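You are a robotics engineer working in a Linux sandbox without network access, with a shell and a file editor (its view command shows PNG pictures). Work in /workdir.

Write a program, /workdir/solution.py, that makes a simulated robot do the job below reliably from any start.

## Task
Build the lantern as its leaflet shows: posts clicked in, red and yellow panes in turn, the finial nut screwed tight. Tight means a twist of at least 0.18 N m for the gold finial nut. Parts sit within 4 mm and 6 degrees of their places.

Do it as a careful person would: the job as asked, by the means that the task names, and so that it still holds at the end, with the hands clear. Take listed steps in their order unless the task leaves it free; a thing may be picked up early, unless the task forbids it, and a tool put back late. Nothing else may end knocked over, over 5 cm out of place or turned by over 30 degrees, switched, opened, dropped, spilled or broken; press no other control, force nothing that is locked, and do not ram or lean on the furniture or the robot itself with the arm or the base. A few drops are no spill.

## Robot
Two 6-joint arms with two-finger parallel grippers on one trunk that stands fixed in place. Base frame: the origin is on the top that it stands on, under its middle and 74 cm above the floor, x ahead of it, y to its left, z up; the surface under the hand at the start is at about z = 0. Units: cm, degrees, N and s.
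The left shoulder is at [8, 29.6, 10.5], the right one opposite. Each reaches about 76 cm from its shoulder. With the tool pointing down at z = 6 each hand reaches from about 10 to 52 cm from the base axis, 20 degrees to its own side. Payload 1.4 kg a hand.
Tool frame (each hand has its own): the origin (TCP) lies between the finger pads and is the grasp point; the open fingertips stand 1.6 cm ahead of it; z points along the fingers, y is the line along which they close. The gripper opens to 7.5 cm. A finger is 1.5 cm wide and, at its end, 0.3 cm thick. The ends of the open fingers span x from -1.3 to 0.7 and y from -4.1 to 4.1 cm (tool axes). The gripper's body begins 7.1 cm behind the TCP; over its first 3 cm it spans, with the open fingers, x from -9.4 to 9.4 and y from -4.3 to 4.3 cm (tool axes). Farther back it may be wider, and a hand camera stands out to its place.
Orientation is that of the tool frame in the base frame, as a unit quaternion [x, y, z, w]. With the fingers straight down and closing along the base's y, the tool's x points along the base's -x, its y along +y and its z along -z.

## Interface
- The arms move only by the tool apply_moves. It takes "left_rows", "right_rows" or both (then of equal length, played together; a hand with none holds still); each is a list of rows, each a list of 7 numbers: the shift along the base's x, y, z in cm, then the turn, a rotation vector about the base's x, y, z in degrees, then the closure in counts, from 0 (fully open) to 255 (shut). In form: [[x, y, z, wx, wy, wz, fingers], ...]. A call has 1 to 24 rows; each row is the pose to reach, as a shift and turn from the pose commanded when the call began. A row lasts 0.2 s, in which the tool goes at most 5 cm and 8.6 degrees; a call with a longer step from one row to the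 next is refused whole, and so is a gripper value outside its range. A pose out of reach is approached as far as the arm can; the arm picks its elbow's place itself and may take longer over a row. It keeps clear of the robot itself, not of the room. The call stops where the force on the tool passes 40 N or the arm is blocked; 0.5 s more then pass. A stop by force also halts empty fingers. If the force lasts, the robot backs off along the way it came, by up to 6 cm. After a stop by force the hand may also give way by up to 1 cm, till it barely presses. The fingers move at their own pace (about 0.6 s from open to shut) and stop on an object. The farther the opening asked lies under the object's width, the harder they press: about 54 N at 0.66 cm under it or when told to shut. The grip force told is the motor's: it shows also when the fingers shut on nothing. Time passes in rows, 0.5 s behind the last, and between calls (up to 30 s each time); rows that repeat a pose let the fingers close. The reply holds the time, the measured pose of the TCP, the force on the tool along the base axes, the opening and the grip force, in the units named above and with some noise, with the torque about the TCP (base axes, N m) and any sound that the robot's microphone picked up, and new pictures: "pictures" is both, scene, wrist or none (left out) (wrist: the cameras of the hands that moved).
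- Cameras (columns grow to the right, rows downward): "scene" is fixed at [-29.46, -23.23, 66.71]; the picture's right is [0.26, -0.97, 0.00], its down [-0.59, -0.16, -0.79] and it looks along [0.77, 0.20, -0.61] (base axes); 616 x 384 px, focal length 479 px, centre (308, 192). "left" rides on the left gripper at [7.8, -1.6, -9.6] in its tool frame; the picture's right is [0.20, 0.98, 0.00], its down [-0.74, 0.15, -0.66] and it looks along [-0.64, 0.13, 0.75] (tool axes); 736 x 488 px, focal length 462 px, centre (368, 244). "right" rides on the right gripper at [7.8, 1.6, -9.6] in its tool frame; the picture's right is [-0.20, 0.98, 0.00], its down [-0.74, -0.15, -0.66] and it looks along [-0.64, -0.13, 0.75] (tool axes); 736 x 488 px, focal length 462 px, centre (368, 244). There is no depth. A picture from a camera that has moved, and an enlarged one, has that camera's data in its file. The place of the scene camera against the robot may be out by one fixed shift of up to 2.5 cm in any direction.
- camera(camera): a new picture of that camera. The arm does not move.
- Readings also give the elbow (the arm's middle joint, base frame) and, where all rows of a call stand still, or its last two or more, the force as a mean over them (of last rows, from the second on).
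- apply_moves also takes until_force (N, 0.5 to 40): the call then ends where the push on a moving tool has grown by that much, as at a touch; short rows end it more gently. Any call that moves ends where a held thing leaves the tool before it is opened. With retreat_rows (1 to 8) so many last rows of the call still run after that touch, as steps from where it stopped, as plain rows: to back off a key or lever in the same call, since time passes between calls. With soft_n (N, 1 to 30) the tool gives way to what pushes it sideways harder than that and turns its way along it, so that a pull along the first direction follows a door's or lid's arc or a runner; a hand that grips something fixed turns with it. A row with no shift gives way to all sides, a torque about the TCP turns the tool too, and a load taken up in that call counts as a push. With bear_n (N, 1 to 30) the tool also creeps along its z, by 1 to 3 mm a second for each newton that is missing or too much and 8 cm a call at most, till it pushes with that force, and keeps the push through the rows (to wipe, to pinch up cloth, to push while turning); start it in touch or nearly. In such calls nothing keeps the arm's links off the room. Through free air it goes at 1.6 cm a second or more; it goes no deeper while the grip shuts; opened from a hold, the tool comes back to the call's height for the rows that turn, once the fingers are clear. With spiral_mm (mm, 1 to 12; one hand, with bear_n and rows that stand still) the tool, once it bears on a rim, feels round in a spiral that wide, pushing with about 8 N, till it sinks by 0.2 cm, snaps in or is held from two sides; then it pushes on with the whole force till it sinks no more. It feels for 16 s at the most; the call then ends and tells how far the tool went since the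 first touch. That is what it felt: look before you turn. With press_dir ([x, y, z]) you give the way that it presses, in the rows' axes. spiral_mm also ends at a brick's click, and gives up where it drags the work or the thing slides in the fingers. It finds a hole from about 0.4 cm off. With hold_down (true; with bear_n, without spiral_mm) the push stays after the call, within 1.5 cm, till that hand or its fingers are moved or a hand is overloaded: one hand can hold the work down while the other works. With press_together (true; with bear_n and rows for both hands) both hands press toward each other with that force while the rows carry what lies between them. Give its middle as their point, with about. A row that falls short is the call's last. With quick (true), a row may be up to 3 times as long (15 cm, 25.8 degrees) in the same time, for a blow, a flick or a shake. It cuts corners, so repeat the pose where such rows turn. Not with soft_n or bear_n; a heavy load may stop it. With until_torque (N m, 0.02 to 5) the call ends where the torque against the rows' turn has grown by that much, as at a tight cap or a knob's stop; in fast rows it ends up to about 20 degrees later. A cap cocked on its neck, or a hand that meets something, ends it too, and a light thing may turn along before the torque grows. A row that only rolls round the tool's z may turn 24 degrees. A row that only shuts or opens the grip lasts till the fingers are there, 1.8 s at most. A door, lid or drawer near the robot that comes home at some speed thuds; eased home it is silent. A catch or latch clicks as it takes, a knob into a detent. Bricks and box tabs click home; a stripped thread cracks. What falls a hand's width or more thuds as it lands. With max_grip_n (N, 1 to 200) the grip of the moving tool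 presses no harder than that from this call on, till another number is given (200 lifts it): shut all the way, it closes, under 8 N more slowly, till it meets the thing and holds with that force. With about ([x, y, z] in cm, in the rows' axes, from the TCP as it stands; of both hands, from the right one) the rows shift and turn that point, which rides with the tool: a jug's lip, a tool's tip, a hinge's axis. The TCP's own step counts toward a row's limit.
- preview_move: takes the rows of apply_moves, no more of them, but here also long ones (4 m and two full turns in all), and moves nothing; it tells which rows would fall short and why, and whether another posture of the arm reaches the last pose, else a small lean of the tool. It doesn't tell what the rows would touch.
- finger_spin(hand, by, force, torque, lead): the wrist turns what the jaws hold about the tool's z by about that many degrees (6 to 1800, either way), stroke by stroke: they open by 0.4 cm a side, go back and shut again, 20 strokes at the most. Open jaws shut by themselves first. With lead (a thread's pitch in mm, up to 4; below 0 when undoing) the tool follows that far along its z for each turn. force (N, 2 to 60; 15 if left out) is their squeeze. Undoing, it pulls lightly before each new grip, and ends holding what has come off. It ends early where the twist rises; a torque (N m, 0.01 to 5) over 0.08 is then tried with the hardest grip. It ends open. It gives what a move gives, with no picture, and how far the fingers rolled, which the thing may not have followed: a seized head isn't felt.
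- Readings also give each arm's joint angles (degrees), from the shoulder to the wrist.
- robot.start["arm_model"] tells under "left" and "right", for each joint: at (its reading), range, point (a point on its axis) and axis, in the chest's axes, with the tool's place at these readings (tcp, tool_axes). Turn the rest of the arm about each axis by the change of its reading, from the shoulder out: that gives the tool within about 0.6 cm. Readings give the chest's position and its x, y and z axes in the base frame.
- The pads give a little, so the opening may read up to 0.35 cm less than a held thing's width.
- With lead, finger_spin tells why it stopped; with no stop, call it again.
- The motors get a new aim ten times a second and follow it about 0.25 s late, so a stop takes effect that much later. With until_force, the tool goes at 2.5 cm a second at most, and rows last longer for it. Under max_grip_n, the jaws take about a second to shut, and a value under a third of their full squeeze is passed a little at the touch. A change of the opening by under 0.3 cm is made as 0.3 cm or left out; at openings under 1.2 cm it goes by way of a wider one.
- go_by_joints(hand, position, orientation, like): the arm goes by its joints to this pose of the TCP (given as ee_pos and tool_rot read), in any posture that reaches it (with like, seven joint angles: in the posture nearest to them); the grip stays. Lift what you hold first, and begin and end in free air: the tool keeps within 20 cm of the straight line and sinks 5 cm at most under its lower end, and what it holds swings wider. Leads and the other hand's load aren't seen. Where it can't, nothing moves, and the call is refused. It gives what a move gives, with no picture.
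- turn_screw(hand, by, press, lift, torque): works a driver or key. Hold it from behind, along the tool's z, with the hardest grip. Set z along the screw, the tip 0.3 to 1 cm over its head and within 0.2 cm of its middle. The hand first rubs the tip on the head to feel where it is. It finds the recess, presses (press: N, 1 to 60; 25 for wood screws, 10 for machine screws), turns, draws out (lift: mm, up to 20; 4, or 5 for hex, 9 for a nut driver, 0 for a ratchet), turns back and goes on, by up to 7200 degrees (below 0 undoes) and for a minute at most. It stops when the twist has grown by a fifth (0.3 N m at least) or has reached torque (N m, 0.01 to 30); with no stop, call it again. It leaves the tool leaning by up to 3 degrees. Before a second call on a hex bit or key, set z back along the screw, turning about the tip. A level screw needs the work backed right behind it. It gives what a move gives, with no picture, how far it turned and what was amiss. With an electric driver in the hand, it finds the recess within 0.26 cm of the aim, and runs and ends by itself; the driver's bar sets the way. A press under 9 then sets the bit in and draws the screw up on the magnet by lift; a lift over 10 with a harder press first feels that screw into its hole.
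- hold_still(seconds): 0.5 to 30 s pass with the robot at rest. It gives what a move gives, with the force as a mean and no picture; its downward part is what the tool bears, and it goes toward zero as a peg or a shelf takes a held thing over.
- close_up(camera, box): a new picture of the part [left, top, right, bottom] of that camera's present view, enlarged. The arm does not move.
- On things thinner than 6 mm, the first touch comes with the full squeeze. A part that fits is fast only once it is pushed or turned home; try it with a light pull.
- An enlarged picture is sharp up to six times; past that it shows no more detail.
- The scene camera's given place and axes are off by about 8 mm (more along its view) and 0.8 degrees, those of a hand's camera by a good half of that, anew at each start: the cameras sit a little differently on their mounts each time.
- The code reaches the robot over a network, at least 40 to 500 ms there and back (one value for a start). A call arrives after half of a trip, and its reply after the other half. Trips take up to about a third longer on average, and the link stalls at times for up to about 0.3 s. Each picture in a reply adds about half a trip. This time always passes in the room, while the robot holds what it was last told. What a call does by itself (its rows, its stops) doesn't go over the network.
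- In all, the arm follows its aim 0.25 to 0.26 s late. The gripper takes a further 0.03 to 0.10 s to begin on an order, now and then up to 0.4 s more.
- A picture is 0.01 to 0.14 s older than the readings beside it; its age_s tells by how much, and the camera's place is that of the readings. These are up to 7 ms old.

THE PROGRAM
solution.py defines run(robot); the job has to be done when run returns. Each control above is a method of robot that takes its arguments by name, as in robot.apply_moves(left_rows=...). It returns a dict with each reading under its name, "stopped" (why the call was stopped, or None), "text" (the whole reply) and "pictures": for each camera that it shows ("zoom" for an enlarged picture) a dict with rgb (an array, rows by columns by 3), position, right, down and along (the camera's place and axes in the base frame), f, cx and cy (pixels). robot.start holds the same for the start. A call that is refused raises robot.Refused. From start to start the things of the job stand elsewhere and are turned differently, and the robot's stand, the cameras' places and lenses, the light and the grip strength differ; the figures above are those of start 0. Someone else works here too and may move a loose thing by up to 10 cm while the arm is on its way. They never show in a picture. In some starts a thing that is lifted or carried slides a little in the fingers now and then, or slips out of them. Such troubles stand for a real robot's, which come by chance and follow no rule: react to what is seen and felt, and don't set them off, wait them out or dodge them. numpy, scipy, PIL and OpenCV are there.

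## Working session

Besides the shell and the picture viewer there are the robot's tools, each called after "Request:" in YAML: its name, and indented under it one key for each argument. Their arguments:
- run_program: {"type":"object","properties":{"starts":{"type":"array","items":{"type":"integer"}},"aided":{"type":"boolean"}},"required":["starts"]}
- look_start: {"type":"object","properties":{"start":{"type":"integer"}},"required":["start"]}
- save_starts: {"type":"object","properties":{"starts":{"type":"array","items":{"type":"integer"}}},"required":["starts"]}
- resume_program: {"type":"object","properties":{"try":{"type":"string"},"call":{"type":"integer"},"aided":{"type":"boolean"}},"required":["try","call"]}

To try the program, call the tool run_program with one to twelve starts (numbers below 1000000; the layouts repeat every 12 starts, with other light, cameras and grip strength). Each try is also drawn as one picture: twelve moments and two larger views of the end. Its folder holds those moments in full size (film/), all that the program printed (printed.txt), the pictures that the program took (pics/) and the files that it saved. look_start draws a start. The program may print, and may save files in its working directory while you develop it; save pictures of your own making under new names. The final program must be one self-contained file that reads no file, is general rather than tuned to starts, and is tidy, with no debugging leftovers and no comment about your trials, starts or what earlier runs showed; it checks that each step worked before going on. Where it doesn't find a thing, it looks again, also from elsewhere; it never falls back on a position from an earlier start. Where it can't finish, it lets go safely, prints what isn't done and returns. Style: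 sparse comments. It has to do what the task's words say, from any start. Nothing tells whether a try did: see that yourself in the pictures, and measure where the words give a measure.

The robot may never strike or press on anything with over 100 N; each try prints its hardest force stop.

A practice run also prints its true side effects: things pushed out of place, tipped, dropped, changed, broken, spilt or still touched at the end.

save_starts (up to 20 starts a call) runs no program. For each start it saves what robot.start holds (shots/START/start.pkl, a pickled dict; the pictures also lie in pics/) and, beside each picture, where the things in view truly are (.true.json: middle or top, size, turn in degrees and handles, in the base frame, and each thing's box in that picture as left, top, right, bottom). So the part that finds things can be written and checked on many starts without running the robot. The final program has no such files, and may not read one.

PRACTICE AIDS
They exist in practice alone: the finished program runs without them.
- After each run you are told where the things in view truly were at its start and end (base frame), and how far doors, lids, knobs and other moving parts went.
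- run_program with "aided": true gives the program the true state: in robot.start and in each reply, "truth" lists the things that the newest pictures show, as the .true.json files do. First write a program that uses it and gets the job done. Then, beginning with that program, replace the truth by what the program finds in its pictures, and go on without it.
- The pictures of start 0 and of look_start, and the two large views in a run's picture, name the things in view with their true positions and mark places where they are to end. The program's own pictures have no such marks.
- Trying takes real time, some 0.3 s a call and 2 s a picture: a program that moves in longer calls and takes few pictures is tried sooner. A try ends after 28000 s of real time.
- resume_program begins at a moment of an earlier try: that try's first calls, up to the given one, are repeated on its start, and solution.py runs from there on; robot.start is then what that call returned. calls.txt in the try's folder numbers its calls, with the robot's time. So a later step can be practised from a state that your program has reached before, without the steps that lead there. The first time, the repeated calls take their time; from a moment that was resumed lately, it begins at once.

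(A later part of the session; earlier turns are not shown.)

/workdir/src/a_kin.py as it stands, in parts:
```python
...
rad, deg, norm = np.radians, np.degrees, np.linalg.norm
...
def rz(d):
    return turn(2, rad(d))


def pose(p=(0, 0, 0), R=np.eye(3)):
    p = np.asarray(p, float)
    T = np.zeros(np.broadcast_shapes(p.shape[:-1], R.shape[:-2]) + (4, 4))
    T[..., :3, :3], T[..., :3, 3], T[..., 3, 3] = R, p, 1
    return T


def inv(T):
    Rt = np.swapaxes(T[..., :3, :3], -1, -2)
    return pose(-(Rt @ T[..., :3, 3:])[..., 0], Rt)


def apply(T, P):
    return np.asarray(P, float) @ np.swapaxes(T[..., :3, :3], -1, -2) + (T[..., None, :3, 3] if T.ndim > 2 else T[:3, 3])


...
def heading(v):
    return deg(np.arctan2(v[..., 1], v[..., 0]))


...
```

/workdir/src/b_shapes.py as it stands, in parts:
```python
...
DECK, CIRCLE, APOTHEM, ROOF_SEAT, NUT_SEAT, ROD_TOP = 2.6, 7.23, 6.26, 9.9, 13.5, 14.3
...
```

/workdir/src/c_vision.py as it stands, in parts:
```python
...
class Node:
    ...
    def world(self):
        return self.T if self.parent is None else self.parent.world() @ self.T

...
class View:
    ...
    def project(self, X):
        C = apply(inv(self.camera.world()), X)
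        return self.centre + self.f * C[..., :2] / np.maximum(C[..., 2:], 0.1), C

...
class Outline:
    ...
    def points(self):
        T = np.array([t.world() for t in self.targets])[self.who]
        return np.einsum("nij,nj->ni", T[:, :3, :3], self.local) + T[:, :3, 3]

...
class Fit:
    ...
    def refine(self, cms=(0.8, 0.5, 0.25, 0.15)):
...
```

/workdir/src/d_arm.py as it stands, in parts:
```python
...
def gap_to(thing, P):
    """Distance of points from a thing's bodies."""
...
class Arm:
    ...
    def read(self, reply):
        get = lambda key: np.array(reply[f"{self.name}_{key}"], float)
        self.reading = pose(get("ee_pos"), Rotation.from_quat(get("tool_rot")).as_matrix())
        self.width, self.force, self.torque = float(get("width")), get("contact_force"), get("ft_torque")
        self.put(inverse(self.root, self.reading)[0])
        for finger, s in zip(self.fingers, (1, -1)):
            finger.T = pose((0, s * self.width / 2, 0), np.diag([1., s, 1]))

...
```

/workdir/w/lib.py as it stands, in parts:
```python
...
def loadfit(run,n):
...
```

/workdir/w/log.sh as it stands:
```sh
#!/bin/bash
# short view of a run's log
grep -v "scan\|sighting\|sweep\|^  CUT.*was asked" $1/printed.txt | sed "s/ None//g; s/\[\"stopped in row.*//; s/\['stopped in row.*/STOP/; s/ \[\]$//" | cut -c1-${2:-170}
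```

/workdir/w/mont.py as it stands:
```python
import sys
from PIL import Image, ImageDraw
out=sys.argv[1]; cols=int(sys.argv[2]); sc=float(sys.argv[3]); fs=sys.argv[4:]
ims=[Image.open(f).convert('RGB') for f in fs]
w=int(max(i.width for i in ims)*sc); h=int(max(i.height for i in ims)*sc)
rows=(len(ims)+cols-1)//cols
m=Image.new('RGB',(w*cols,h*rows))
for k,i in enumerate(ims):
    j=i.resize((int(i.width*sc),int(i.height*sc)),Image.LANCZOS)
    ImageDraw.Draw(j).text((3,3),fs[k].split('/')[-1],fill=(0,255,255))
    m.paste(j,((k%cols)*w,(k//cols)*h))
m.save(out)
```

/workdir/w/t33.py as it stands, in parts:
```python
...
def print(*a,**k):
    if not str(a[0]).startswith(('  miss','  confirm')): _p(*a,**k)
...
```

View /tmp/m.png

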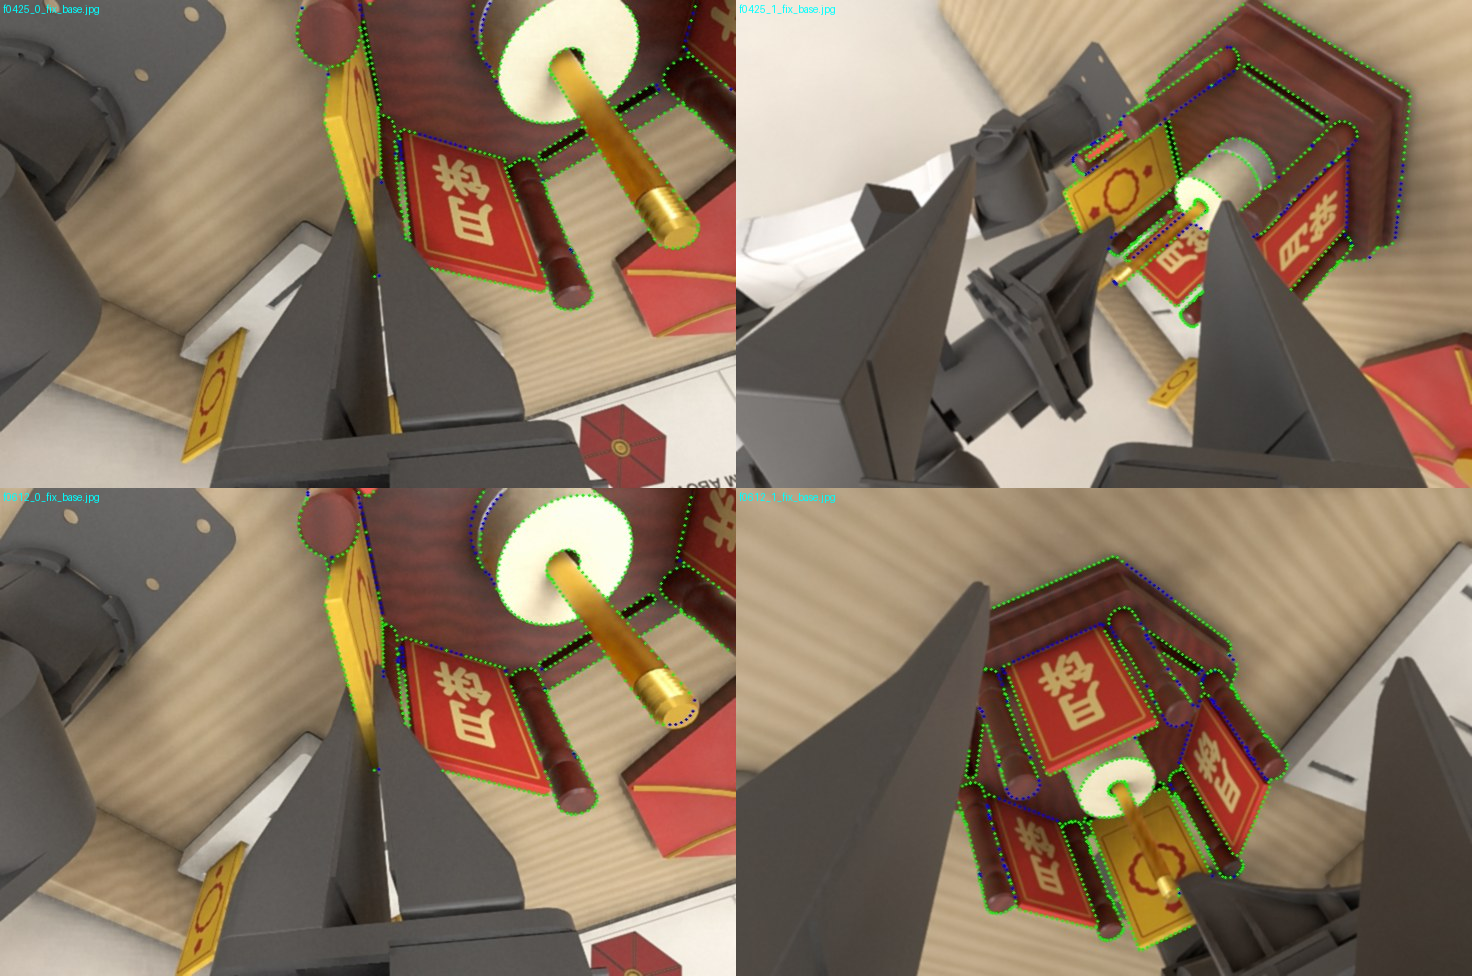

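```bash
cd /workdir && cat w/t38.py; cat w/dev.py | head -60; cat > w/t40.py <<'E'
import sys
exec(open('/workdir/w/lib.py').read())
run=sys.argv[1];out=[]
for n in map(int,sys.argv[2:]):
    fit,truth=loadfit(run,n)
    fit.refine((0.5,0.25,0.15))
    held=[t for t in fit.free if t.parent is not None and t.parent.kind=='palm'][0]
    base=[t for t in fit.free if t.kind=='base'][0]
    P=apply(held.world(),[(-2.53,0,0),(2.53,0,0),(0,0,9)])
    print(n,'corners in base',apply(inv(base.world()),P).round(2).tolist())
    for v,_ in fit.looks:
        uv=v.project(P[:2].mean(0)[None])[0][0];k=5;h=70
        M=np.array([[k,0,-(uv[0]-h)*k],[0,k,-(uv[1]-h)*k]],float)
        im=cv2.warpAffine((255*(np.clip(v.rgb,0,255)/255)**.6).astype(np.uint8),M,(2*h*k,2*h*k),flags=cv2.INTER_CUBIC)
        for o,goal,value,reach,noise in fit.jobs:
            if o.view is v:
                for u in v.project(o.points())[0]: cv2.circle(im,tuple(np.round(M@np.r_[u,1]).astype(int).tolist()),2,(0,255,0),-1)
        out.append(im)
Image.fromarray(np.vstack([np.hstack(out[i:i+2]) for i in range(0,len(out),2)])).save('/tmp/m.png')
E
python3 w/t40.py runs/025_start104 417 495
```

```text
exec(open('w/lib.py').read())
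import sys,re
run=sys.argv[1]
for f in sorted(glob.glob(run+'/k*.pkl')):
    n=int(f[-8:-4])
    if len(sys.argv)>2 and str(n) not in sys.argv[2:]: continue
    fit,truth=loadfit(run,n)
    hand=[nd for nd in fit.free if nd.kind=='palm'][0]
    cm=1/np.sqrt(fit.free[hand][1][0,0])/.4
    if cm<1: continue
    before={nd:nd.T for nd in fit.free};t0=time.time()
    fam=[t for t in fit.looks[0][1] if not any(c.kind=='palm' for c in t.chain())]
    def sup(): return ' '.join('%.2f:%d'%fit.support(None,v) for v,_ in fit.looks)
    fit.refine((1.2,.8,.5,.25,.15));a=sup();A={nd:nd.T for nd in fit.free};t1=time.time()
    for nd,T in before.items(): nd.T=T
    Fit([(v,fam) for v,_ in fit.looks],fit.free,fit.things).rough(1.8)
    fit.refine((.8,.5,.25,.15));b=sup()
    print(n,fam[0].kind,a,'|',b,'diff',np.round([apart(A[nd],nd.T)[0] for nd in fit.free if nd.kind=='palm'],2),round(t1-t0,1),round(time.time()-t1,1),flush=True)
import pickle,json,glob
from PIL import Image
def loadpng(png):
    p=json.load(open(png[:-3]+'json'));p={k:np.array(v) if isinstance(v,list) else v for k,v in p.items()};p['rgb']=np.array(Image.open(png).convert('RGB'));return p
def campose(p):
    return pose(p['position'],Rotation.from_matrix(np.array([p['right'],p['down'],p['along']]).T).as_matrix())
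def draw(fit,view,S=1,gamma=.8):
    im=(255*(np.clip(view.rgb,0,255)/255)**gamma).astype(np.uint8);im=cv2.resize(im,None,fx=S,fy=S,interpolation=cv2.INTER_CUBIC)
    for o,goal,value,reach,noise in fit.jobs:
        if o.view is not view: continue
        uv=view.project(o.points())[0];miss=goal-(uv*o.normal).sum(1)[:,None]
        hit=((np.abs(miss)<2.5*noise[:,None])&(value>.25)).any(1)
        for u,h in zip(uv,hit):
            cv2.circle(im,tuple(np.round(((u+.5)*S-.5)*8).astype(int)),8,(0,255,0) if h else (0,0,255),-1,cv2.LINE_AA,3)
    return im
def grid(ims,cols,fn,sc=1):
    h=max(i.shape[0] for i in ims);w=max(i.shape[1] for i in ims);rows=-(-len(ims)//cols)
    m=np.zeros((rows*h,cols*w,3),np.uint8)
    for k,i in enumerate(ims): m[k//cols*h:k//cols*h+i.shape[0],k%cols*w:k%cols*w+i.shape[1]]=i
    if sc!=1: m=cv2.resize(m,None,fx=sc,fy=sc,interpolation=cv2.INTER_AREA)
    Image.fromarray(m).save(fn)
def truth_nodes(things):
    out=[]
    for t in things:
        n=t['name'];c=np.array(t['centre']);R=rz(t['yaw'])
        k={'lantern base':'base','lantern roof':'roof','lantern post':'post','red lantern pane':'red','yellow lantern pane':'yellow','ring light':'ring','gold finial nut':'nut'}.get(n)
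        if k and k!='nut': out.append(Node(k,pose([c[0],c[1],t['foot_top_z'][0]],R)))
    return out
417 corners in base [[-6.64, -1.02, 2.9], [-4.08, -5.39, 2.93], [-5.38, -3.17, 11.91]]
495 corners in base [[-6.61, -1.1, 2.98], [-4.06, -5.47, 3.02], [-5.4, -3.24, 12.0]]
```

View /tmp/m.png

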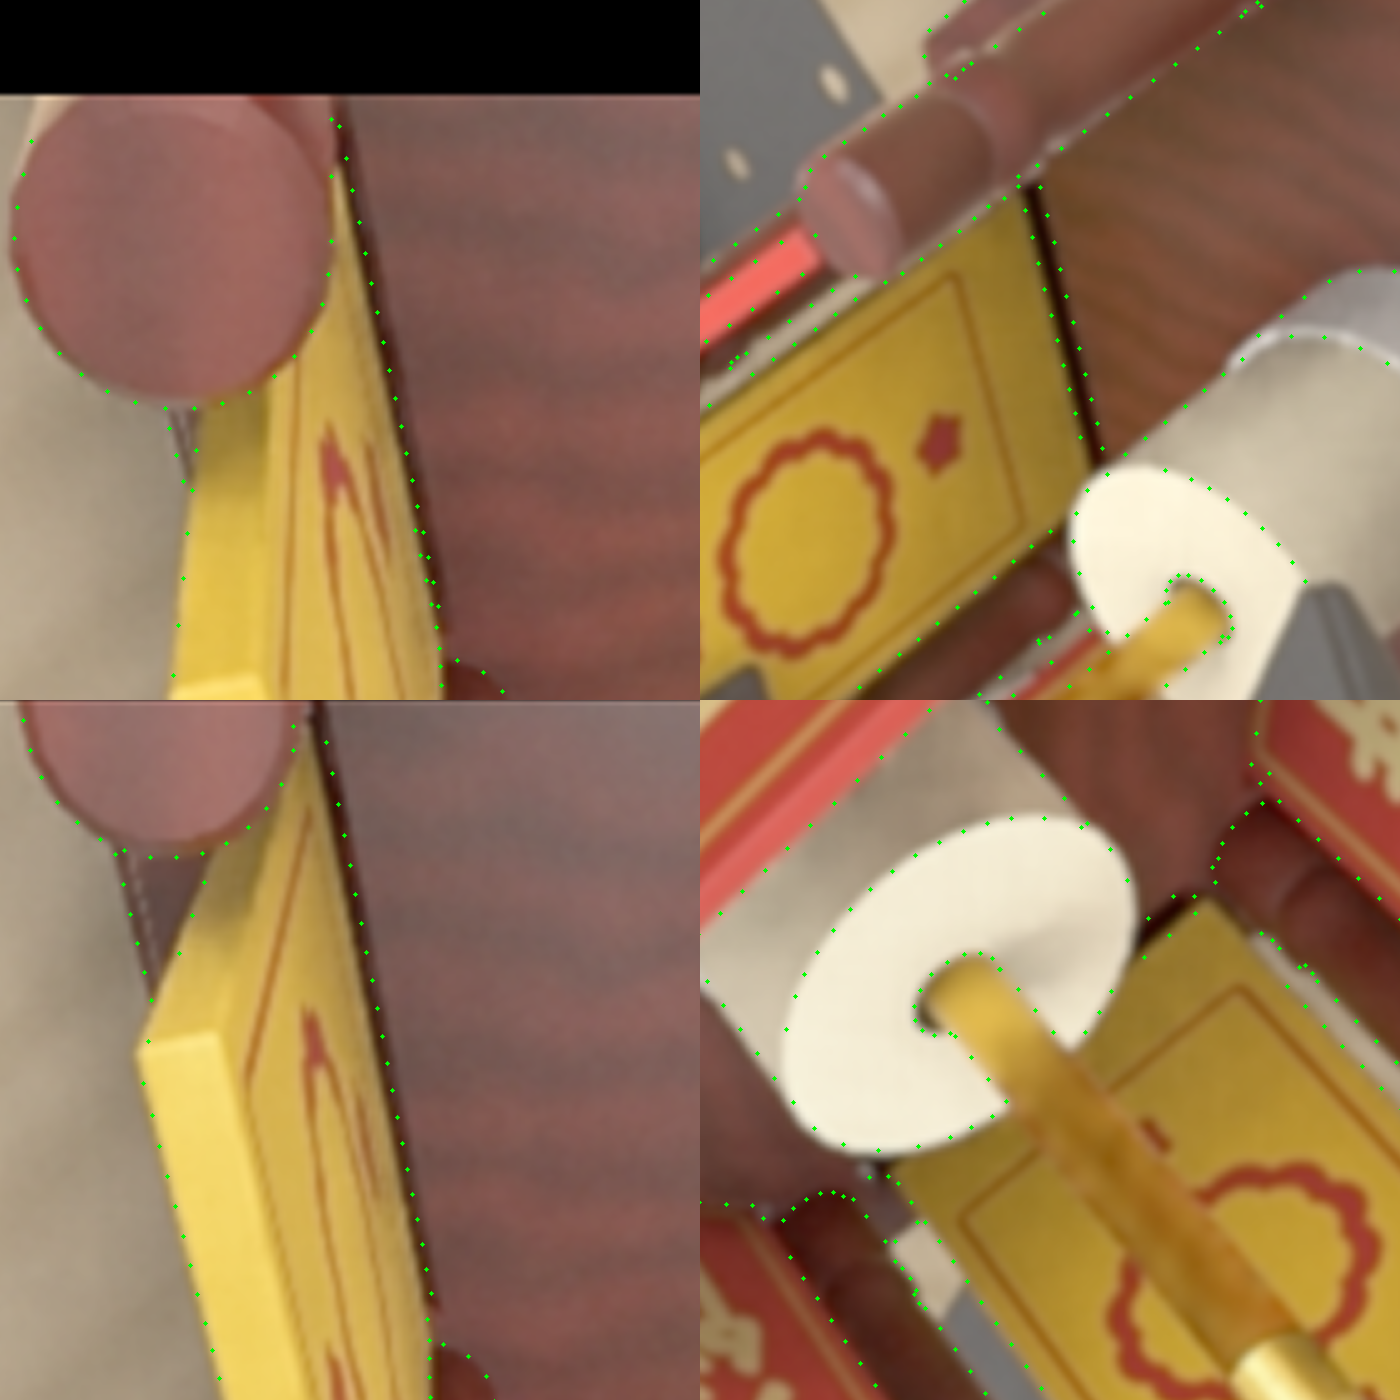

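```bash
cd /workdir && cat > w/t41.py <<'E'
import sys
exec(open('/workdir/w/lib.py').read())
run=sys.argv[1];out=[]
for n in map(int,sys.argv[2:]):
    fit,truth=loadfit(run,n)
    fit.refine((0.5,0.25,0.15))
    held=[t for t in fit.free if t.parent is not None and t.parent.kind=='palm'][0];hand=held.parent
    base=[t for t in fit.free if t.kind=='base'][0]
    W=held.world();a=heading(apply(inv(base.world()),W[:3,3]));a=round((a-30)/60)*60+30
    S=base.world()@pose(R=rz(a))@pose((APOTHEM,0,1.1),rz(90))
    print(n,'tangent',S[:3,0].round(2),'corners in slot',apply(inv(S)@W,[(-2.53,0,0),(2.53,0,0),(0,0,9)]).round(2).tolist())
    H=inv(S)@hand.world();print('   tcp',H[:3,3].round(2),'x',H[:3,0].round(2),'z',H[:3,2].round(2))
    posts=[t for t in fit.things if t.kind=='post' and norm(t.place-S[:3,3])<5]
    print('   posts',[apply(inv(S)@p.world(),[(0,0,0),(0,0,9)]).round(2).tolist() for p in posts])
    F=[t for t in fit.things if t.kind=='finger' and t.parent is hand]
    rng=np.random.default_rng(0)
    P=np.concatenate([apply(f.world(),rng.dirichlet(np.ones(len(pc.points))*.1,20000)@pc.points) for f in F for pc in f.pieces])
    z0=apply(inv(S)@W,[(0,0,0)])[0,2]
    print('   gap at z',[(z,[round(gap_to(p,P+(0,0,z-z0)).min(),2) for p in posts]) for z in (1.5,1,0.5,0)])
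E
python3 w/t41.py runs/025_start104 301 334 341 348 354 386 417 425 432 441 449 495 603 612; grep -A12 "^YELLOW" runs/02[0-3]*/printed.txt | grep -E "YELLOW|lower" | cut -c1-150 | head -40
```

```text
301 tangent [ 0.87  0.5  -0.  ] corners in slot [[-2.61, 0.1, 1.88], [2.45, 0.1, 1.87], [-0.06, 0.01, 10.88]]
   tcp [-1.25  0.07 10.19] x [-0.97  0.01 -0.25] z [ 0.25  0.   -0.97]
   posts [[[3.63, 0.06, 0.39], [3.64, 0.07, 9.39]], [[-3.57, 0.07, 0.42], [-3.57, 0.07, 9.42]]]
   gap at z [(1.5, [2.53, 0.92]), (1, [2.3, 0.79]), (0.5, [2.07, 0.67]), (0, [1.83, 0.56])]
334 tangent [-0.01 -1.    0.  ] corners in slot [[2.63, 0.09, 1.96], [-2.43, 0.01, 1.92], [0.03, 0.0, 10.94]]
   tcp [ 0.48 -0.03 10.37] x [ 0.97  0.01 -0.26] z [-0.26  0.01 -0.97]
   posts [[[3.53, 0.11, 0.4], [3.55, 0.04, 9.4]], [[-3.64, 0.05, 0.36], [-3.63, 0.02, 9.36]]]
   gap at z [(1.5, [1.68, 1.94]), (1, [1.54, 1.72]), (0.5, [1.41, 1.51]), (0, [1.29, 1.24])]
341 tangent [-0.01 -1.    0.  ] corners in slot [[2.56, -0.16, 1.88], [-2.5, -0.14, 1.83], [-0.06, -0.09, 10.86]]
   tcp [ 0.44 -0.15 10.31] x [ 0.96 -0.01 -0.27] z [-0.27  0.   -0.96]
   posts [[[3.58, 0.02, 0.37], [3.57, 0.02, 9.37]], [[-3.64, 0.03, 0.33], [-3.62, -0.01, 9.33]]]
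   gap at z [(1.5, [1.75, 1.94]), (1, [1.6, 1.71]), (0.5, [1.46, 1.51]), (0, [1.33, 1.26])]
348 tangent [-0.01 -1.    0.  ] corners in slot [[2.65, -0.1, 1.95], [-2.41, -0.12, 1.89], [0.02, -0.15, 10.92]]
   tcp [ 0.5  -0.19 10.36] x [ 0.96 -0.01 -0.29] z [-0.29  0.01 -0.96]
   posts [[[3.57, 0.03, 0.36], [3.59, 0.0, 9.36]], [[-3.62, 0.03, 0.33], [-3.61, -0.02, 9.33]]]
   gap at z [(1.5, [1.71, 2.0]), (1, [1.56, 1.77]), (0.5, [1.41, 1.57]), (0, [1.27, 1.33])]
354 tangent [-0.01 -1.    0.  ] corners in slot [[2.63, 0.12, 1.98], [-2.43, 0.12, 1.9], [-0.05, 0.13, 10.94]]
   tcp [ 0.41  0.09 10.26] x [ 0.96 -0.01 -0.3 ] z [-0.3   0.   -0.96]
   posts [[[3.58, 0.03, 0.39], [3.56, 0.04, 9.39]], [[-3.64, 0.05, 0.36], [-3.63, 0.01, 9.36]]]
   gap at z [(1.5, [1.72, 1.88]), (1, [1.56, 1.65]), (0.5, [1.41, 1.44]), (0, [1.3, 1.23])]
386 tangent [-0.86  0.5   0.  ] corners in slot [[2.5, 0.13, 1.91], [-2.56, 0.1, 1.9], [-0.05, 0.05, 10.91]]
   tcp [-0.21  0.01 10.39] x [ 1.   -0.   -0.09] z [-0.09  0.01 -1.  ]
   posts [[[-3.59, 0.07, 0.3], [-3.59, -0.06, 9.3]], [[3.63, 0.05, 0.3], [3.62, -0.0, 9.3]]]
   gap at z [(1.5, [1.21, 2.44]), (1, [0.9, 2.39]), (0.5, [0.63, 2.34]), (0, [0.34, 2.29])]
417 tangent [ 0.86 -0.5  -0.  ] corners in slot [[-2.43, 0.0, 1.8], [2.63, 0.03, 1.83], [0.05, 0.02, 10.81]]
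   tcp [ 1.42  0.05 10.2 ] x [-1.  -0.  -0.1] z [ 0.1 -0.  -1. ]
   posts [[[-3.64, 0.01, 0.39], [-3.61, 0.04, 9.39]], [[3.64, 0.02, 0.33], [3.55, 0.08, 9.33]]]
   gap at z [(1.5, [3.61, 0.19]), (1, [3.56, -0.06]), (0.5, [3.51, -0.27]), (0, [3.46, -0.43])]
425 tangent [ 0.86 -0.5  -0.  ] corners in slot [[-2.42, -0.09, 1.78], [2.64, -0.05, 1.87], [-0.05, -0.05, 10.82]]
   tcp [ 1.31 -0.01 10.22] x [-1.   -0.   -0.09] z [ 0.09 -0.01 -1.  ]
   posts [[[-3.56, 0.05, 0.35], [-3.59, 0.02, 9.35]], [[3.64, -0.0, 0.32], [3.53, 0.08, 9.32]]]
   gap at z [(1.5, [3.49, 0.28]), (1, [3.44, -0.02]), (0.5, [3.39, -0.2]), (0, [3.34, -0.38])]
432 tangent [ 0.86 -0.5  -0.  ] corners in slot [[-2.49, 0.03, 1.85], [2.57, 0.02, 1.83], [0.08, 0.04, 10.84]]
   tcp [ 1.45  0.06 10.21] x [-1.    0.01 -0.07] z [ 0.07 -0.   -1.  ]
   posts [[[-3.64, 0.0, 0.38], [-3.61, 0.03, 9.38]], [[3.65, 0.0, 0.31], [3.53, 0.07, 9.31]]]
   gap at z [(1.5, [3.64, 0.15]), (1, [3.6, -0.09]), (0.5, [3.55, -0.32]), (0, [3.51, -0.47])]
441 tangent [ 0.87 -0.5  -0.  ] corners in slot [[-2.55, 0.15, 1.92], [2.51, 0.13, 1.91], [0.0, 0.12, 10.91]]
   tcp [ 1.39  0.13 10.24] x [-1.    0.01 -0.07] z [ 0.07  0.   -1.  ]
   posts [[[-3.64, 0.04, 0.4], [-3.61, 0.06, 9.4]], [[3.6, 0.04, 0.33], [3.55, 0.1, 9.33]]]
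   gap at z [(1.5, [3.57, 0.18]), (1, [3.53, -0.06]), (0.5, [3.48, -0.29]), (0, [3.44, -0.46])]
449 tangent [ 0.87 -0.5  -0.  ] corners in slot [[-2.38, -0.05, 1.89], [2.68, -0.07, 1.95], [0.03, -0.03, 10.92]]
   tcp [ 1.39 -0.01 10.32] x [-1.    0.01 -0.07] z [ 0.07 -0.01 -1.  ]
   posts [[[-3.57, 0.06, 0.36], [-3.59, 0.01, 9.36]], [[3.64, -0.0, 0.34], [3.54, 0.07, 9.34]]]
   gap at z [(1.5, [3.57, 0.22]), (1, [3.53, -0.07]), (0.5, [3.48, -0.27]), (0, [3.44, -0.46])]
495 tangent [ 0.87 -0.5  -0.  ] corners in slot [[-2.36, -0.02, 1.88], [2.7, 0.01, 1.92], [0.11, -0.03, 10.9]]
   tcp [ 1.82  0.01 11.18] x [-1.   -0.    0.08] z [-0.08 -0.   -1.  ]
   posts [[[-3.66, -0.01, 0.38], [-3.59, -0.01, 9.38]], [[3.59, -0.02, 0.36], [3.59, 0.04, 9.36]]]
   gap at z [(1.5, [3.88, 0.46]), (1, [3.88, 0.08]), (0.5, [3.89, -0.16]), (0, [3.9, -0.39])]
603 tangent [ 0.87 -0.5  -0.  ] corners in slot [[-2.48, 0.01, 1.83], [2.58, 0.01, 1.86], [-0.0, -0.13, 10.84]]
   tcp [ 1.27 -0.07 10.14] x [-1.  0.  0.] z [-0.    0.01 -1.  ]
   posts [[[-3.55, 0.06, 0.37], [-3.53, 0.01, 9.37]], [[3.66, 0.02, 0.34], [3.66, 0.11, 9.34]]]
   gap at z [(1.5, [3.36, 0.22]), (1, [3.35, -0.05]), (0.5, [3.35, -0.25]), (0, [3.34, -0.52])]
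612 tangent [ 0.86 -0.5  -0.  ] corners in slot [[-2.39, 0.01, 1.85], [2.67, 0.03, 1.95], [-0.03, -0.0, 10.9]]
   tcp [ 1.26  0.05 10.21] x [-1.  0.  0.] z [-0. -0. -1.]
   posts [[[-3.55, 0.04, 0.37], [-3.53, 0.01, 9.37]], [[3.66, 0.03, 0.34], [3.66, 0.11, 9.34]]]
   gap at z [(1.5, [3.35, 0.25]), (1, [3.35, -0.03]), (0.5, [3.35, -0.24]), (0, [3.34, -0.47])]
runs/023_start26/printed.txt:YELLOW  [19.9 -2.   1.1] 11.7 right lean 10.0 10.0
runs/023_start26/printed.txt-  [413] lower 0.7 at [ 0.02 -0.09  0.74] right lag [-0.4 -0.3  0.9] F [1.1 3.5 1.5] tq [-0.01  0.01  0.  ] w 0.32 []
runs/023_start26/printed.txt-  [414] lower -0.1 at [-0.04  0.04  0.06] right lag [-0.8  0.1  2.1] F [0.8 1.1 1. ] tq [-0.02  0.07  0.05] w 0.32 []
runs/023_start26/printed.txt:YELLOW  [19.7 -2.1  1. ] 7.9 left lean 21.0 20.0
runs/023_start26/printed.txt-  [463] lower 0.7 at [-0.    0.06  0.81] left lag [ 0.1  0.2 -0.2] F [ 0.  -0.2  0.4] tq [0.02 0.03 0.02] w 0.32 []
runs/023_start26/printed.txt-  [464] lower -0.1 at [-0.01 -0.01 -0.01] left lag [0.1 0.  0.2] F [-1.1  0.7  1.3] tq [0.05 0.03 0.  ] w 0.32 []
runs/023_start26/printed.txt:YELLOW  [ 15.2 -11.9   1.1] 10.7 right lean 20.0 20.0
runs/023_start26/printed.txt:YELLOW  [ 26.3 -10.7   1. ] 6.5 right lean 35.0 35.0
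runs/023_start26/printed.txt-  [550] lower 0.7 at [-0.05 -0.07  0.78] right lag [-1.3 -1.2  0.3] F [1.4 0.2 1.7] tq [-0.06  0.06  0.02] w 0.32 ['harde
runs/023_start26/printed.txt-  [551] lower -0.1 at [0.   0.03 0.04] right lag [-1.3 -0.9  1.2] F [-0.4 -1.2  4. ] tq [-0.06  0.09  0.02] w 0.32 ['hard
```

```bash
cd /workdir && w/log.sh runs/025_start107 170 | sed -n '/^RED/,$p' | head -120; w/log.sh runs/025_start107 170 | tail -22
```

```text
RED  [29.4 -8.7  1.1] 11.5 left lean 30.0 30.0
  [315] fix pane rack: 1.00:57 all 0.98:305 palm(3.3,0.4) pane rack(0.3,0.0)
  [318] fix pane rack: 0.98:50 all 0.99:307 palm(1.9,0.2) pane rack(1.1,0.3)
  [320] closed left lag [-0.2 -1.   1. ] F [ 4.7 -2.6  3.6] tq [0.05 0.17 0.02] w 0.32
  watch 145 13.5 [[ 13. -32.  25.]] [ -2. -23. 110.  82.  29. -33.]
  [326] fix base: 0.96:146/1.00:68 all 0.96:547 | 0.98:197/1.00:67 all 0.98:397 palm(3.6,0.1) palm(1.8,0.1) red(1.2,0.4) base(0.2,0.1)
  [333] fix base: 0.97:177/0.96:22 all 0.95:500 | 0.98:198/1.00:31 all 0.92:384 palm(1.5,0.1) palm(0.6,0.1) red(0.4,0.2) base(0.6,0.1)
  miss [0.16 0.36]
  [336] lower 0.7 at [-0.05  0.    0.96] left lag [-1.   0.8  0.7] F [ 1.6 -1.5  2.1] tq [ 0.04  0.06 -0.04] w 0.32
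  [337] lower -0.1 at [-0.03  0.04 -0.01] left lag [-1.2  1.2  1. ] F [ 0.5 -0.5  3.1] tq [ 0.16  0.07 -0.02] w 0.32
  [341] fix base: 0.94:148 all 0.95:486 | 0.88:198 all 0.92:380 palm(1.9,0.2) palm(0.4,0.0) base(0.3,0.0)
  confirm red [ 0.97 68.58] 0.07 0.2
CHECKPOINT 341 t=553
RED  [ 40.  -11.    1.1] 6.9 right lean 30.0 30.0
  [346] fix pane rack: 1.00:60 all 0.99:304 palm(4.1,0.4) pane rack(0.4,0.1)
  [349] fix pane rack: 1.00:45 all 0.98:296 palm(0.7,0.1) pane rack(0.2,0.0)
  [353] closed right lag [-1.  -0.   0.8] F [-0.3  0.5  0.3] tq [ 0.   -0.01 -0.03] w 0.32
  watch 566 14.3 [[21.  7. 25.]] [-30.  -7. 120.  23. -33. -63.]
  [359] fix base: 0.88:114/1.00:67 all 0.91:356 | 0.92:234/0.98:59 all 0.93:551 palm(0.8,0.5) palm(2.1,0.5) red(1.7,0.4) base(0.1,0.1)
  [366] fix base: 0.98:155/0.83:45 all 0.93:423 | 0.88:220/1.00:50 all 0.91:532 palm(1.7,0.2) palm(0.7,0.2) red(0.8,0.3) base(0.1,0.2)
  miss [0.15 0.45]
  [368] lower 0.7 at [ 0.03 -0.03  0.95] right lag [-1.7 -1.   1.3] F [-0.3 -1.2  1.7] tq [ 0.02  0.06 -0.03] w 0.32
  [369] lower -0.1 at [-0.03  0.02 -0.01] right lag [-2.1 -0.8  1.7] F [2.9 1.3 5.3] tq [-0.16  0.26  0.  ] w 0.32
  [373] fix base: 0.98:139 all 0.89:415 | 0.86:222 all 0.90:532 palm(0.9,0.2) palm(0.3,0.1) base(0.2,0.0)
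  confirm red [ 0.85 85.66] 0.1 0.3
CHECKPOINT 373 t=599
RED  [36.8 -0.7  1.1] 3.1 right lean 60.0 60.0
  [378] fix pane rack: 1.00:20 all 1.00:226 palm(4.3,0.4) pane rack(0.3,0.2)
  [381] fix pane rack: 1.00:16 all 1.00:328 palm(0.8,0.1) pane rack(0.4,0.1)
  [385] closed right lag [-0.2  0.7  2.3] F [-3.5 -2.7 -0.6] tq [ 0.04 -0.07 -0.03] w 0.32
  watch 213 11.9 [[24. 32. 30.]] [ -8.  -2.  78.  82. -20.  40.]
  [391] fix base: 0.90:92/0.93:72 all 0.95:508 | 0.88:94/1.00:64 all 0.90:269 palm(3.2,0.7) palm(3.3,0.5) red(1.0,0.5) base(0.1,0.0)
  [398] fix base: 0.86:120/0.20:24 all 0.89:471 | 0.93:118/1.00:59 all 0.93:325 palm(0.4,0.2) palm(1.0,0.1) red(1.1,0.5) base(0.2,0.0)
  miss [0.15 0.63]
  [402] lower 0.7 at [0.01 0.03 1.  ] right lag [ 0.2 -0.4  2.2] F [-0.5  1.   2.4] tq [-0.01  0.02  0.03] w 0.32
  [403] lower -0.1 at [ 0.16 -0.1   0.87] right lag [ 1.8 -1.6 11.4] F [-3.7  2.8 11.9] tq [0.06 0.57 0.03] w 0.32
  [406] fix base: 0.85:126/0.15:12 all 0.90:469 | 0.93:130/1.00:39 all 0.92:318 palm(1.0,0.1) palm(0.4,0.1) red(3.0,2.3) base(0.1,0.0)
  miss [0.09 2.11]
  [410] fix base: 0.89:110/0.12:24 all 0.89:465 | 0.93:112/0.98:41 all 0.93:290 palm(0.7,0.2) palm(0.5,0.1) red(0.3,0.2) base(0.3,0.1)
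  miss [0.1  0.34]
  [414] lower 0.7 at [ 0.06 -0.02  1.04] right lag [-0.2  0.5  4.3] F [-1.2  1.5  4.9] tq [0.04 0.27 0.  ] w 0.32
  [418] fix base: 0.88:106/0.83:34 all 0.91:490 | 0.94:112/0.97:39 all 0.92:283 palm(0.3,0.0) palm(0.3,0.1) red(0.3,0.4) base(0.2,0.1)
  miss [0.06 0.34]
  [422] lower 0.7 at [ 0.13 -0.14  1.04] right lag [ 0.8 -2.5  4.9] F [-0.8  0.6  5.5] tq [-0.05  0.29  0.03] w 0.32
  [426] fix base: 0.87:116/0.97:34 all 0.90:511 | 0.90:110/0.95:36 all 0.87:280 palm(1.0,0.1) palm(0.4,0.0) red(0.3,0.2) base(0.5,0.0)
  miss [0.17 0.44]
  [430] lower 0.7 at [0.22 0.12 1.43] right lag [0.5 0.6 6.9] F [-2.7 -1.   6.6] tq [0.   0.32 0.04] w 0.32
  [433] fix base: 0.90:114/0.25:3 all 0.93:450 | 0.92:118/0.95:42 all 0.91:292 palm(0.6,0.1) palm(0.3,0.1) red(0.3,0.4) base(0.3,0.1)
  miss [0.14 0.35]
  [437] lower 0.7 at [ 0.17 -0.04  1.09] right lag [-0.2  0.3  2.9] F [-1.  -4.5  1.2] tq [0.05 0.05 0.05] w 0.32
  [438] lower -0.1 at [ 0.32 -0.12  0.94] right lag [ 2.9 -1.1 12.8] F [-3.6  0.4 12. ] tq [0.02 0.52 0.05] w 0.34
Setback: the red does not go in
  review base 0.9 [0.2 0.2] [1.  1.  0.7 0.7 1.  0.9 0.5 0.9 1. ]
  review pane rack 0.95 [0.1 0.2] [0.9 1.  0.9]
  review post rack 0.97 [0.1 0.2]
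  review roof 0.9 [0.3 0.1]
  review nut 0.89 [0.2 0.6]
CHECKPOINT 465 t=744
  watch 229 11.6 [[46. 23. 41.]] [-26.  13.  49.  78. -14. 111.]
  [470] fix base: 0.91:88/0.88:64 all 0.95:470 | 0.78:230/0.98:66 all 0.84:572 palm(2.8,0.6) palm(1.2,0.4) red(3.1,0.9) base(0.1,0.0)
  [476] fix base: 0.91:99/0.12:24 all 0.91:444 | 0.78:268/0.99:69 all 0.83:597 palm(0.6,0.1) palm(0.8,0.1) red(0.7,0.4) base(0.1,0.0)
  miss [0.13 0.7 ]
  [480] lower 0.7 at [ 0.03 -0.01  0.84] right lag [-0.2 -1.   3.6] F [-2.7  0.6  6.1] tq [0.07 0.34 0.05] w 0.32
  [481] lower -0.1 at [ 0.22 -0.08  0.72] right lag [ 1.9 -1.9 11.3] F [-4.2  0.1 12. ] tq [0.02 0.54 0.05] w 0.34
  [484] fix base: 0.88:107/0.19:25 all 0.90:459 | 0.80:270/1.00:56 all 0.83:581 palm(0.8,0.1) palm(0.3,0.1) red(4.9,3.5) base(0.3,0.0)
  miss [0.14 3.51]
  [488] fix base: 0.83:91/0.66:37 all 0.90:466 | 0.80:265/0.96:50 all 0.83:589 palm(0.5,0.1) palm(0.4,0.1) red(0.4,0.2) base(0.1,0.1)
  miss [0.12 0.42]
  [492] lower 0.7 at [0.05 0.03 1.08] right lag [-0.1 -0.1  4.2] F [-2.1 -0.5  6.1] tq [0.12 0.34 0.04] w 0.32
  [497] fix base: 0.89:90/0.67:35 all 0.91:457 | 0.81:268/0.99:68 all 0.84:614 palm(0.3,0.0) palm(0.1,0.1) red(0.2,0.2) base(0.1,0.0)
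  miss [0.1  0.33]
  [500] lower 0.7 at [ 0.25 -0.01  1.42] right lag [1.2 0.  7. ] F [-2.1  0.4  6.2] tq [-0.05  0.29  0.03] w 0.32
  [503] fix base: 0.91:90/0.71:33 all 0.92:462 | 0.80:268/0.99:68 all 0.84:612 palm(0.9,0.1) palm(0.5,0.1) red(0.1,0.2) base(0.2,0.1)
  miss [0.14 0.36]
  [505] lower 0.7 at [-0.03 -0.05  1.18] right lag [-1.  -0.7  4.9] F [-5.5  2.7  7.3] tq [-0.06  0.28  0.  ] w 0.32
  [508] fix base: 0.89:89/0.50:3 all 0.94:410 | 0.82:267/0.99:67 all 0.85:607 palm(0.7,0.1) palm(0.4,0.0) red(0.2,0.1) base(0.3,0.0)
  miss [0.13 0.32]
  [510] lower 0.7 at [ 0.04 -0.02  1.05] right lag [ 0.3 -1.3  3.6] F [ 0.8 -1.6  2.2] tq [-0.02  0.01 -0.02] w 0.32
Setback: the red does not go in
  review base 0.86 [0.1 0.1] [1.  1.  0.9 0.8 0.9 0.9 0.9 0.7 0.8]
  review pane rack 0.95 [0.2 0. ] [1.  0.9 0.9]
  review post rack 0.93 [0.3 0. ]
  review roof 0.89 [0.2 0. ]
  review nut 0.92 [0.3 0.2]
CHECKPOINT 536 t=864
  watch 250 12.7 [[54. 20. 24.]] [-24.  39.  42.  79. -23. 105.]
  [541] fix base: 0.92:81/0.82:82 all 0.94:467 | 0.94:250/1.00:83 all 0.94:546 palm(3.0,0.5) palm(1.5,0.4) red(0.7,0.5) base(0.1,0.1)
  [547] fix base: 0.91:91/0.67:5 all 0.95:413 | 0.93:263/0.97:90 all 0.93:586 palm(0.2,0.1) palm(0.3,0.1) red(0.8,0.2) base(0.1,0.1)
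  miss [0.08 0.28]
  [551] lower 0.7 at [ 0.01 -0.07  1.19] right lag [-1.6 -0.1  5. ] F [-3.3 -0.3  6.4] tq [-0.04  0.21 -0.05] w 0.32
  [556] fix base: 0.88:91/0.66:40 all 0.92:467 | 0.90:264/0.95:83 all 0.91:569 palm(0.4,0.1) palm(0.3,0.1) red(0.5,0.3) base(0.1,0.1)
  miss [0.07 0.72]
  [559] lower 0.7 at [0.09 0.02 1.2 ] right lag [-0.9  0.8  4.8] F [-3.8  4.2  7. ] tq [ 0.02  0.24 -0.09] w 0.32
  [564] fix base: 0.91:92/0.67:2 all 0.95:409 | 0.94:282/0.96:82 all 0.94:594 palm(0.3,0.1) palm(0.2,0.1) red(0.3,0.2) base(0.1,0.0)
  miss [0.1  0.31]
  [568] lower 0.7 at [-0.04 -0.1   1.26] right lag [-2.5 -0.2  3.6] F [-3.3  1.2  5.8] tq [-0.07  0.23  0.02] w 0.32
  [572] fix base: 0.82:91/0.71:30 all 0.91:456 | 0.89:263/0.98:82 all 0.92:575 palm(0.1,0.1) palm(0.2,0.0) red(0.2,0.3) base(0.1,0.0)
  miss [0.02 0.39]
  [576] lower 0.7 at [-0.02 -0.03  1.23] right lag [-2.4  0.6  5. ] F [-5.4  0.4  7.9] tq [-0.02  0.28  0.  ] w 0.32
  [581] fix base: 0.90:91/0.28:20 all 0.92:427 | 0.94:263/0.97:89 all 0.93:588 palm(0.5,0.1) palm(0.3,0.0) red(0.3,0.1) base(0.1,0.0)
  miss [0.08 0.29]
  [585] lower 0.7 at [0.07 0.01 1.12] right lag [-1.6  0.2  2.7] F [-0.4  0.1  2.9] tq [-0.01  0.09  0.02] w 0.32
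  [586] lower -0.1 at [ 0.22 -0.09  1.01] right lag [ 0.5 -0.9 13.3] F [-6.3 -1.5 13.4] tq [0.04 0.58 0.03] w 0.32
Setback: the red does not go in
  review base 0.87 [0.1 0.1] [1.  1.  0.7 0.6 0.9 0.9 0.6 0.9 1. ]
  review pane rack 0.93 [0.2 0.1] [0.9 1.  0.8]
  review post rack 0.96 [0.1 0.1]
  review roof 0.88 [0.2 0.2]
  review nut 0.85 [0.2 0.6]
CHECKPOINT 612 t=986
  watch 240 11.8 [[20. 32. 31.]] [-12. -11.  87.  79.  -6.  32.]
  [617] fix base: 0.94:80/0.96:74 all 0.97:449 | 0.99:85/0.98:55 all 0.98:186 palm(3.2,0.5) palm(3.9,0.5) red(7.9,4.2) base(0.4,0.0)
  [623] fix base: 0.82:86/0.97:37 all 0.90:428 | 0.97:98/1.00:39 all 0.96:210 palm(1.0,0.1) palm(1.5,0.1) red(0.5,0.2) base(0.9,0.0)
  miss [0.06 0.55]
  [624] lower 0.7 at [0.14 0.07 1.41] right lag [ 0.  -0.1  7.5] F [-1.7 -2.3  5.6] tq [-0.01  0.2   0.06] w 0.32
  [628] fix base: 0.82:88/0.75:27 all 0.92:415 | 0.97:99/1.00:39 all 0.96:214 palm(0.6,0.1) palm(0.5,0.1) red(0.2,0.3) base(0.2,0.0)
  miss [0.1  0.38]
  [630] lower 0.7 at [-0.02 -0.02  0.93] right lag [-1.5 -0.4  3.5] F [-0.3  0.7  2.2] tq [-0.04 -0.04 -0.05] w 0.32
  [631] lower -0.1 at [ 0.19 -0.01  0.62] right lag [ 0.3 -0.6 10.3] F [-5.9  1.  11. ] tq [0.03 0.47 0.06] w 0.34
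  [636] fix base: 0.81:88/0.95:37 all 0.91:432 | 0.97:99/0.97:28 all 0.94:216 palm(0.4,0.1) palm(0.2,0.1) red(3.9,2.3) base(0.2,0.1)
  review roof 0.93 [0.3 0.1]
  review nut 0.89 [0.2 0.6]
CHECKPOINT 710 t=1165
Setback: no place to bring the red to
  review base 0.87 [0.1 0.1] [1.  1.  0.7 0.8 1.  0.9 0.6 1.  0.9]
  review pane rack 0.97 [0.  0.1] [1.  1.  0.9]
  review post rack 0.97 [0.2 0.1]
  review roof 0.96 [0.2 0.1]
  review nut 0.86 [0.1 0.2]
CHECKPOINT 730 t=1216
Setback: no place to bring the red to
  review base 0.89 [0.1 0.1] [1.  1.  0.7 0.7 0.7 0.8 0.9 1.  0.9]
  review pane rack 0.94 [0.3 0.1] [0.9 0.9]
  review post rack 0.79 [0. 0.]
  review roof 0.95 [0.1 0.2]
  review nut 0.91 [0.1 0.3]
Giving up: too many setbacks
Setback: no place to bring the red to
Setback: no place to bring the red to
Setback: no place to bring the red to
Not done: red, yellow, yellow, yellow, roof, nut
cpu 94 calls 750 pics 213 t 1262.1
```

```bash
cd /workdir && python3 w/t41.py runs/025_start107 333 366 398 410 476 623; python3 w/mont.py /tmp/m.png 2 1.0 runs/025_start107/f0398_*.jpg runs/025_start107/f0547_*.jpg
```

```text
333 tangent [ 0.3  -0.96  0.  ] corners in slot [[-2.5, 0.14, 1.92], [2.56, 0.12, 1.9], [0.07, 0.14, 10.91]]
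   tcp [ 0.04  0.11 10.36] x [-0.86  0.   -0.5 ] z [ 0.5   0.   -0.86]
   posts [[[3.53, 0.02, 0.39], [3.59, -0.0, 9.39]], [[-3.63, 0.05, 0.38], [-3.66, 0.03, 9.38]]]
   gap at z [(1.5, [1.6, 2.11]), (1, [1.49, 1.86]), (0.5, [1.36, 1.64]), (0, [1.26, 1.45])]
366 tangent [0.68 0.73 0.  ] corners in slot [[-2.57, 0.05, 1.79], [2.49, 0.09, 1.79], [-0.04, 0.08, 10.79]]
   tcp [-0.06  0.11 10.2 ] x [-0.86 -0.   -0.5 ] z [ 0.5  -0.   -0.86]
   posts [[[3.62, 0.03, 0.37], [3.6, 0.07, 9.37]], [[-3.57, 0.01, 0.36], [-3.59, 0.05, 9.36]]]
   gap at z [(1.5, [1.69, 1.96]), (1, [1.57, 1.7]), (0.5, [1.47, 1.48]), (0, [1.36, 1.31])]
398 tangent [-0.97  0.22 -0.  ] corners in slot [[2.36, 0.07, 1.95], [-2.7, 0.02, 1.99], [-0.11, 0.05, 10.97]]
   tcp [ 1.51  0.   10.23] x [ 0.49  0.   -0.87] z [-0.87  0.01 -0.49]
   posts [[[3.57, 0.06, 0.37], [3.53, 0.06, 9.37]], [[-3.61, 0.02, 0.33], [-3.76, 0.05, 9.32]]]
   gap at z [(1.5, [0.22, 3.14]), (1, [-0.15, 3.13]), (0.5, [-0.42, 3.12]), (0, [-0.5, 3.11])]
410 tangent [-0.97  0.22 -0.  ] corners in slot [[2.47, 0.04, 1.94], [-2.59, 0.02, 1.95], [-0.04, 0.07, 10.95]]
   tcp [ 1.59 -0.01 10.16] x [ 0.47  0.   -0.88] z [-0.88  0.   -0.47]
   posts [[[3.55, 0.08, 0.35], [3.49, 0.08, 9.35]], [[-3.62, 0.02, 0.32], [-3.76, 0.05, 9.32]]]
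   gap at z [(1.5, [0.12, 3.22]), (1, [-0.24, 3.21]), (0.5, [-0.5, 3.2]), (0, [-0.53, 3.19])]
476 tangent [-0.97  0.23 -0.  ] corners in slot [[2.35, 0.06, 1.82], [-2.71, 0.02, 1.88], [-0.09, 0.04, 10.85]]
   tcp [ 1.38  0.01 10.12] x [ 0.45 -0.   -0.89] z [-0.89  0.   -0.45]
   posts [[[3.65, 0.01, 0.35], [3.57, 0.03, 9.35]], [[-3.57, 0.02, 0.3], [-3.57, 0.06, 9.3]]]
   gap at z [(1.5, [0.27, 2.82]), (1, [-0.11, 2.8]), (0.5, [-0.39, 2.81]), (0, [-0.44, 2.81])]
623 tangent [-0.97  0.23  0.  ] corners in slot [[2.53, -0.03, 1.9], [-2.53, -0.08, 1.92], [0.05, -0.05, 10.91]]
   tcp [ 1.57 -0.08 10.61] x [ 0.33 -0.   -0.94] z [-0.94  0.01 -0.33]
   posts [[[3.6, 0.05, 0.37], [3.54, 0.06, 9.37]], [[-3.65, 0.05, 0.35], [-3.71, 0.1, 9.35]]]
   gap at z [(1.5, [0.43, 3.25]), (1, [-0.04, 3.16]), (0.5, [-0.38, 3.13]), (0, [-0.58, 3.13])]
```

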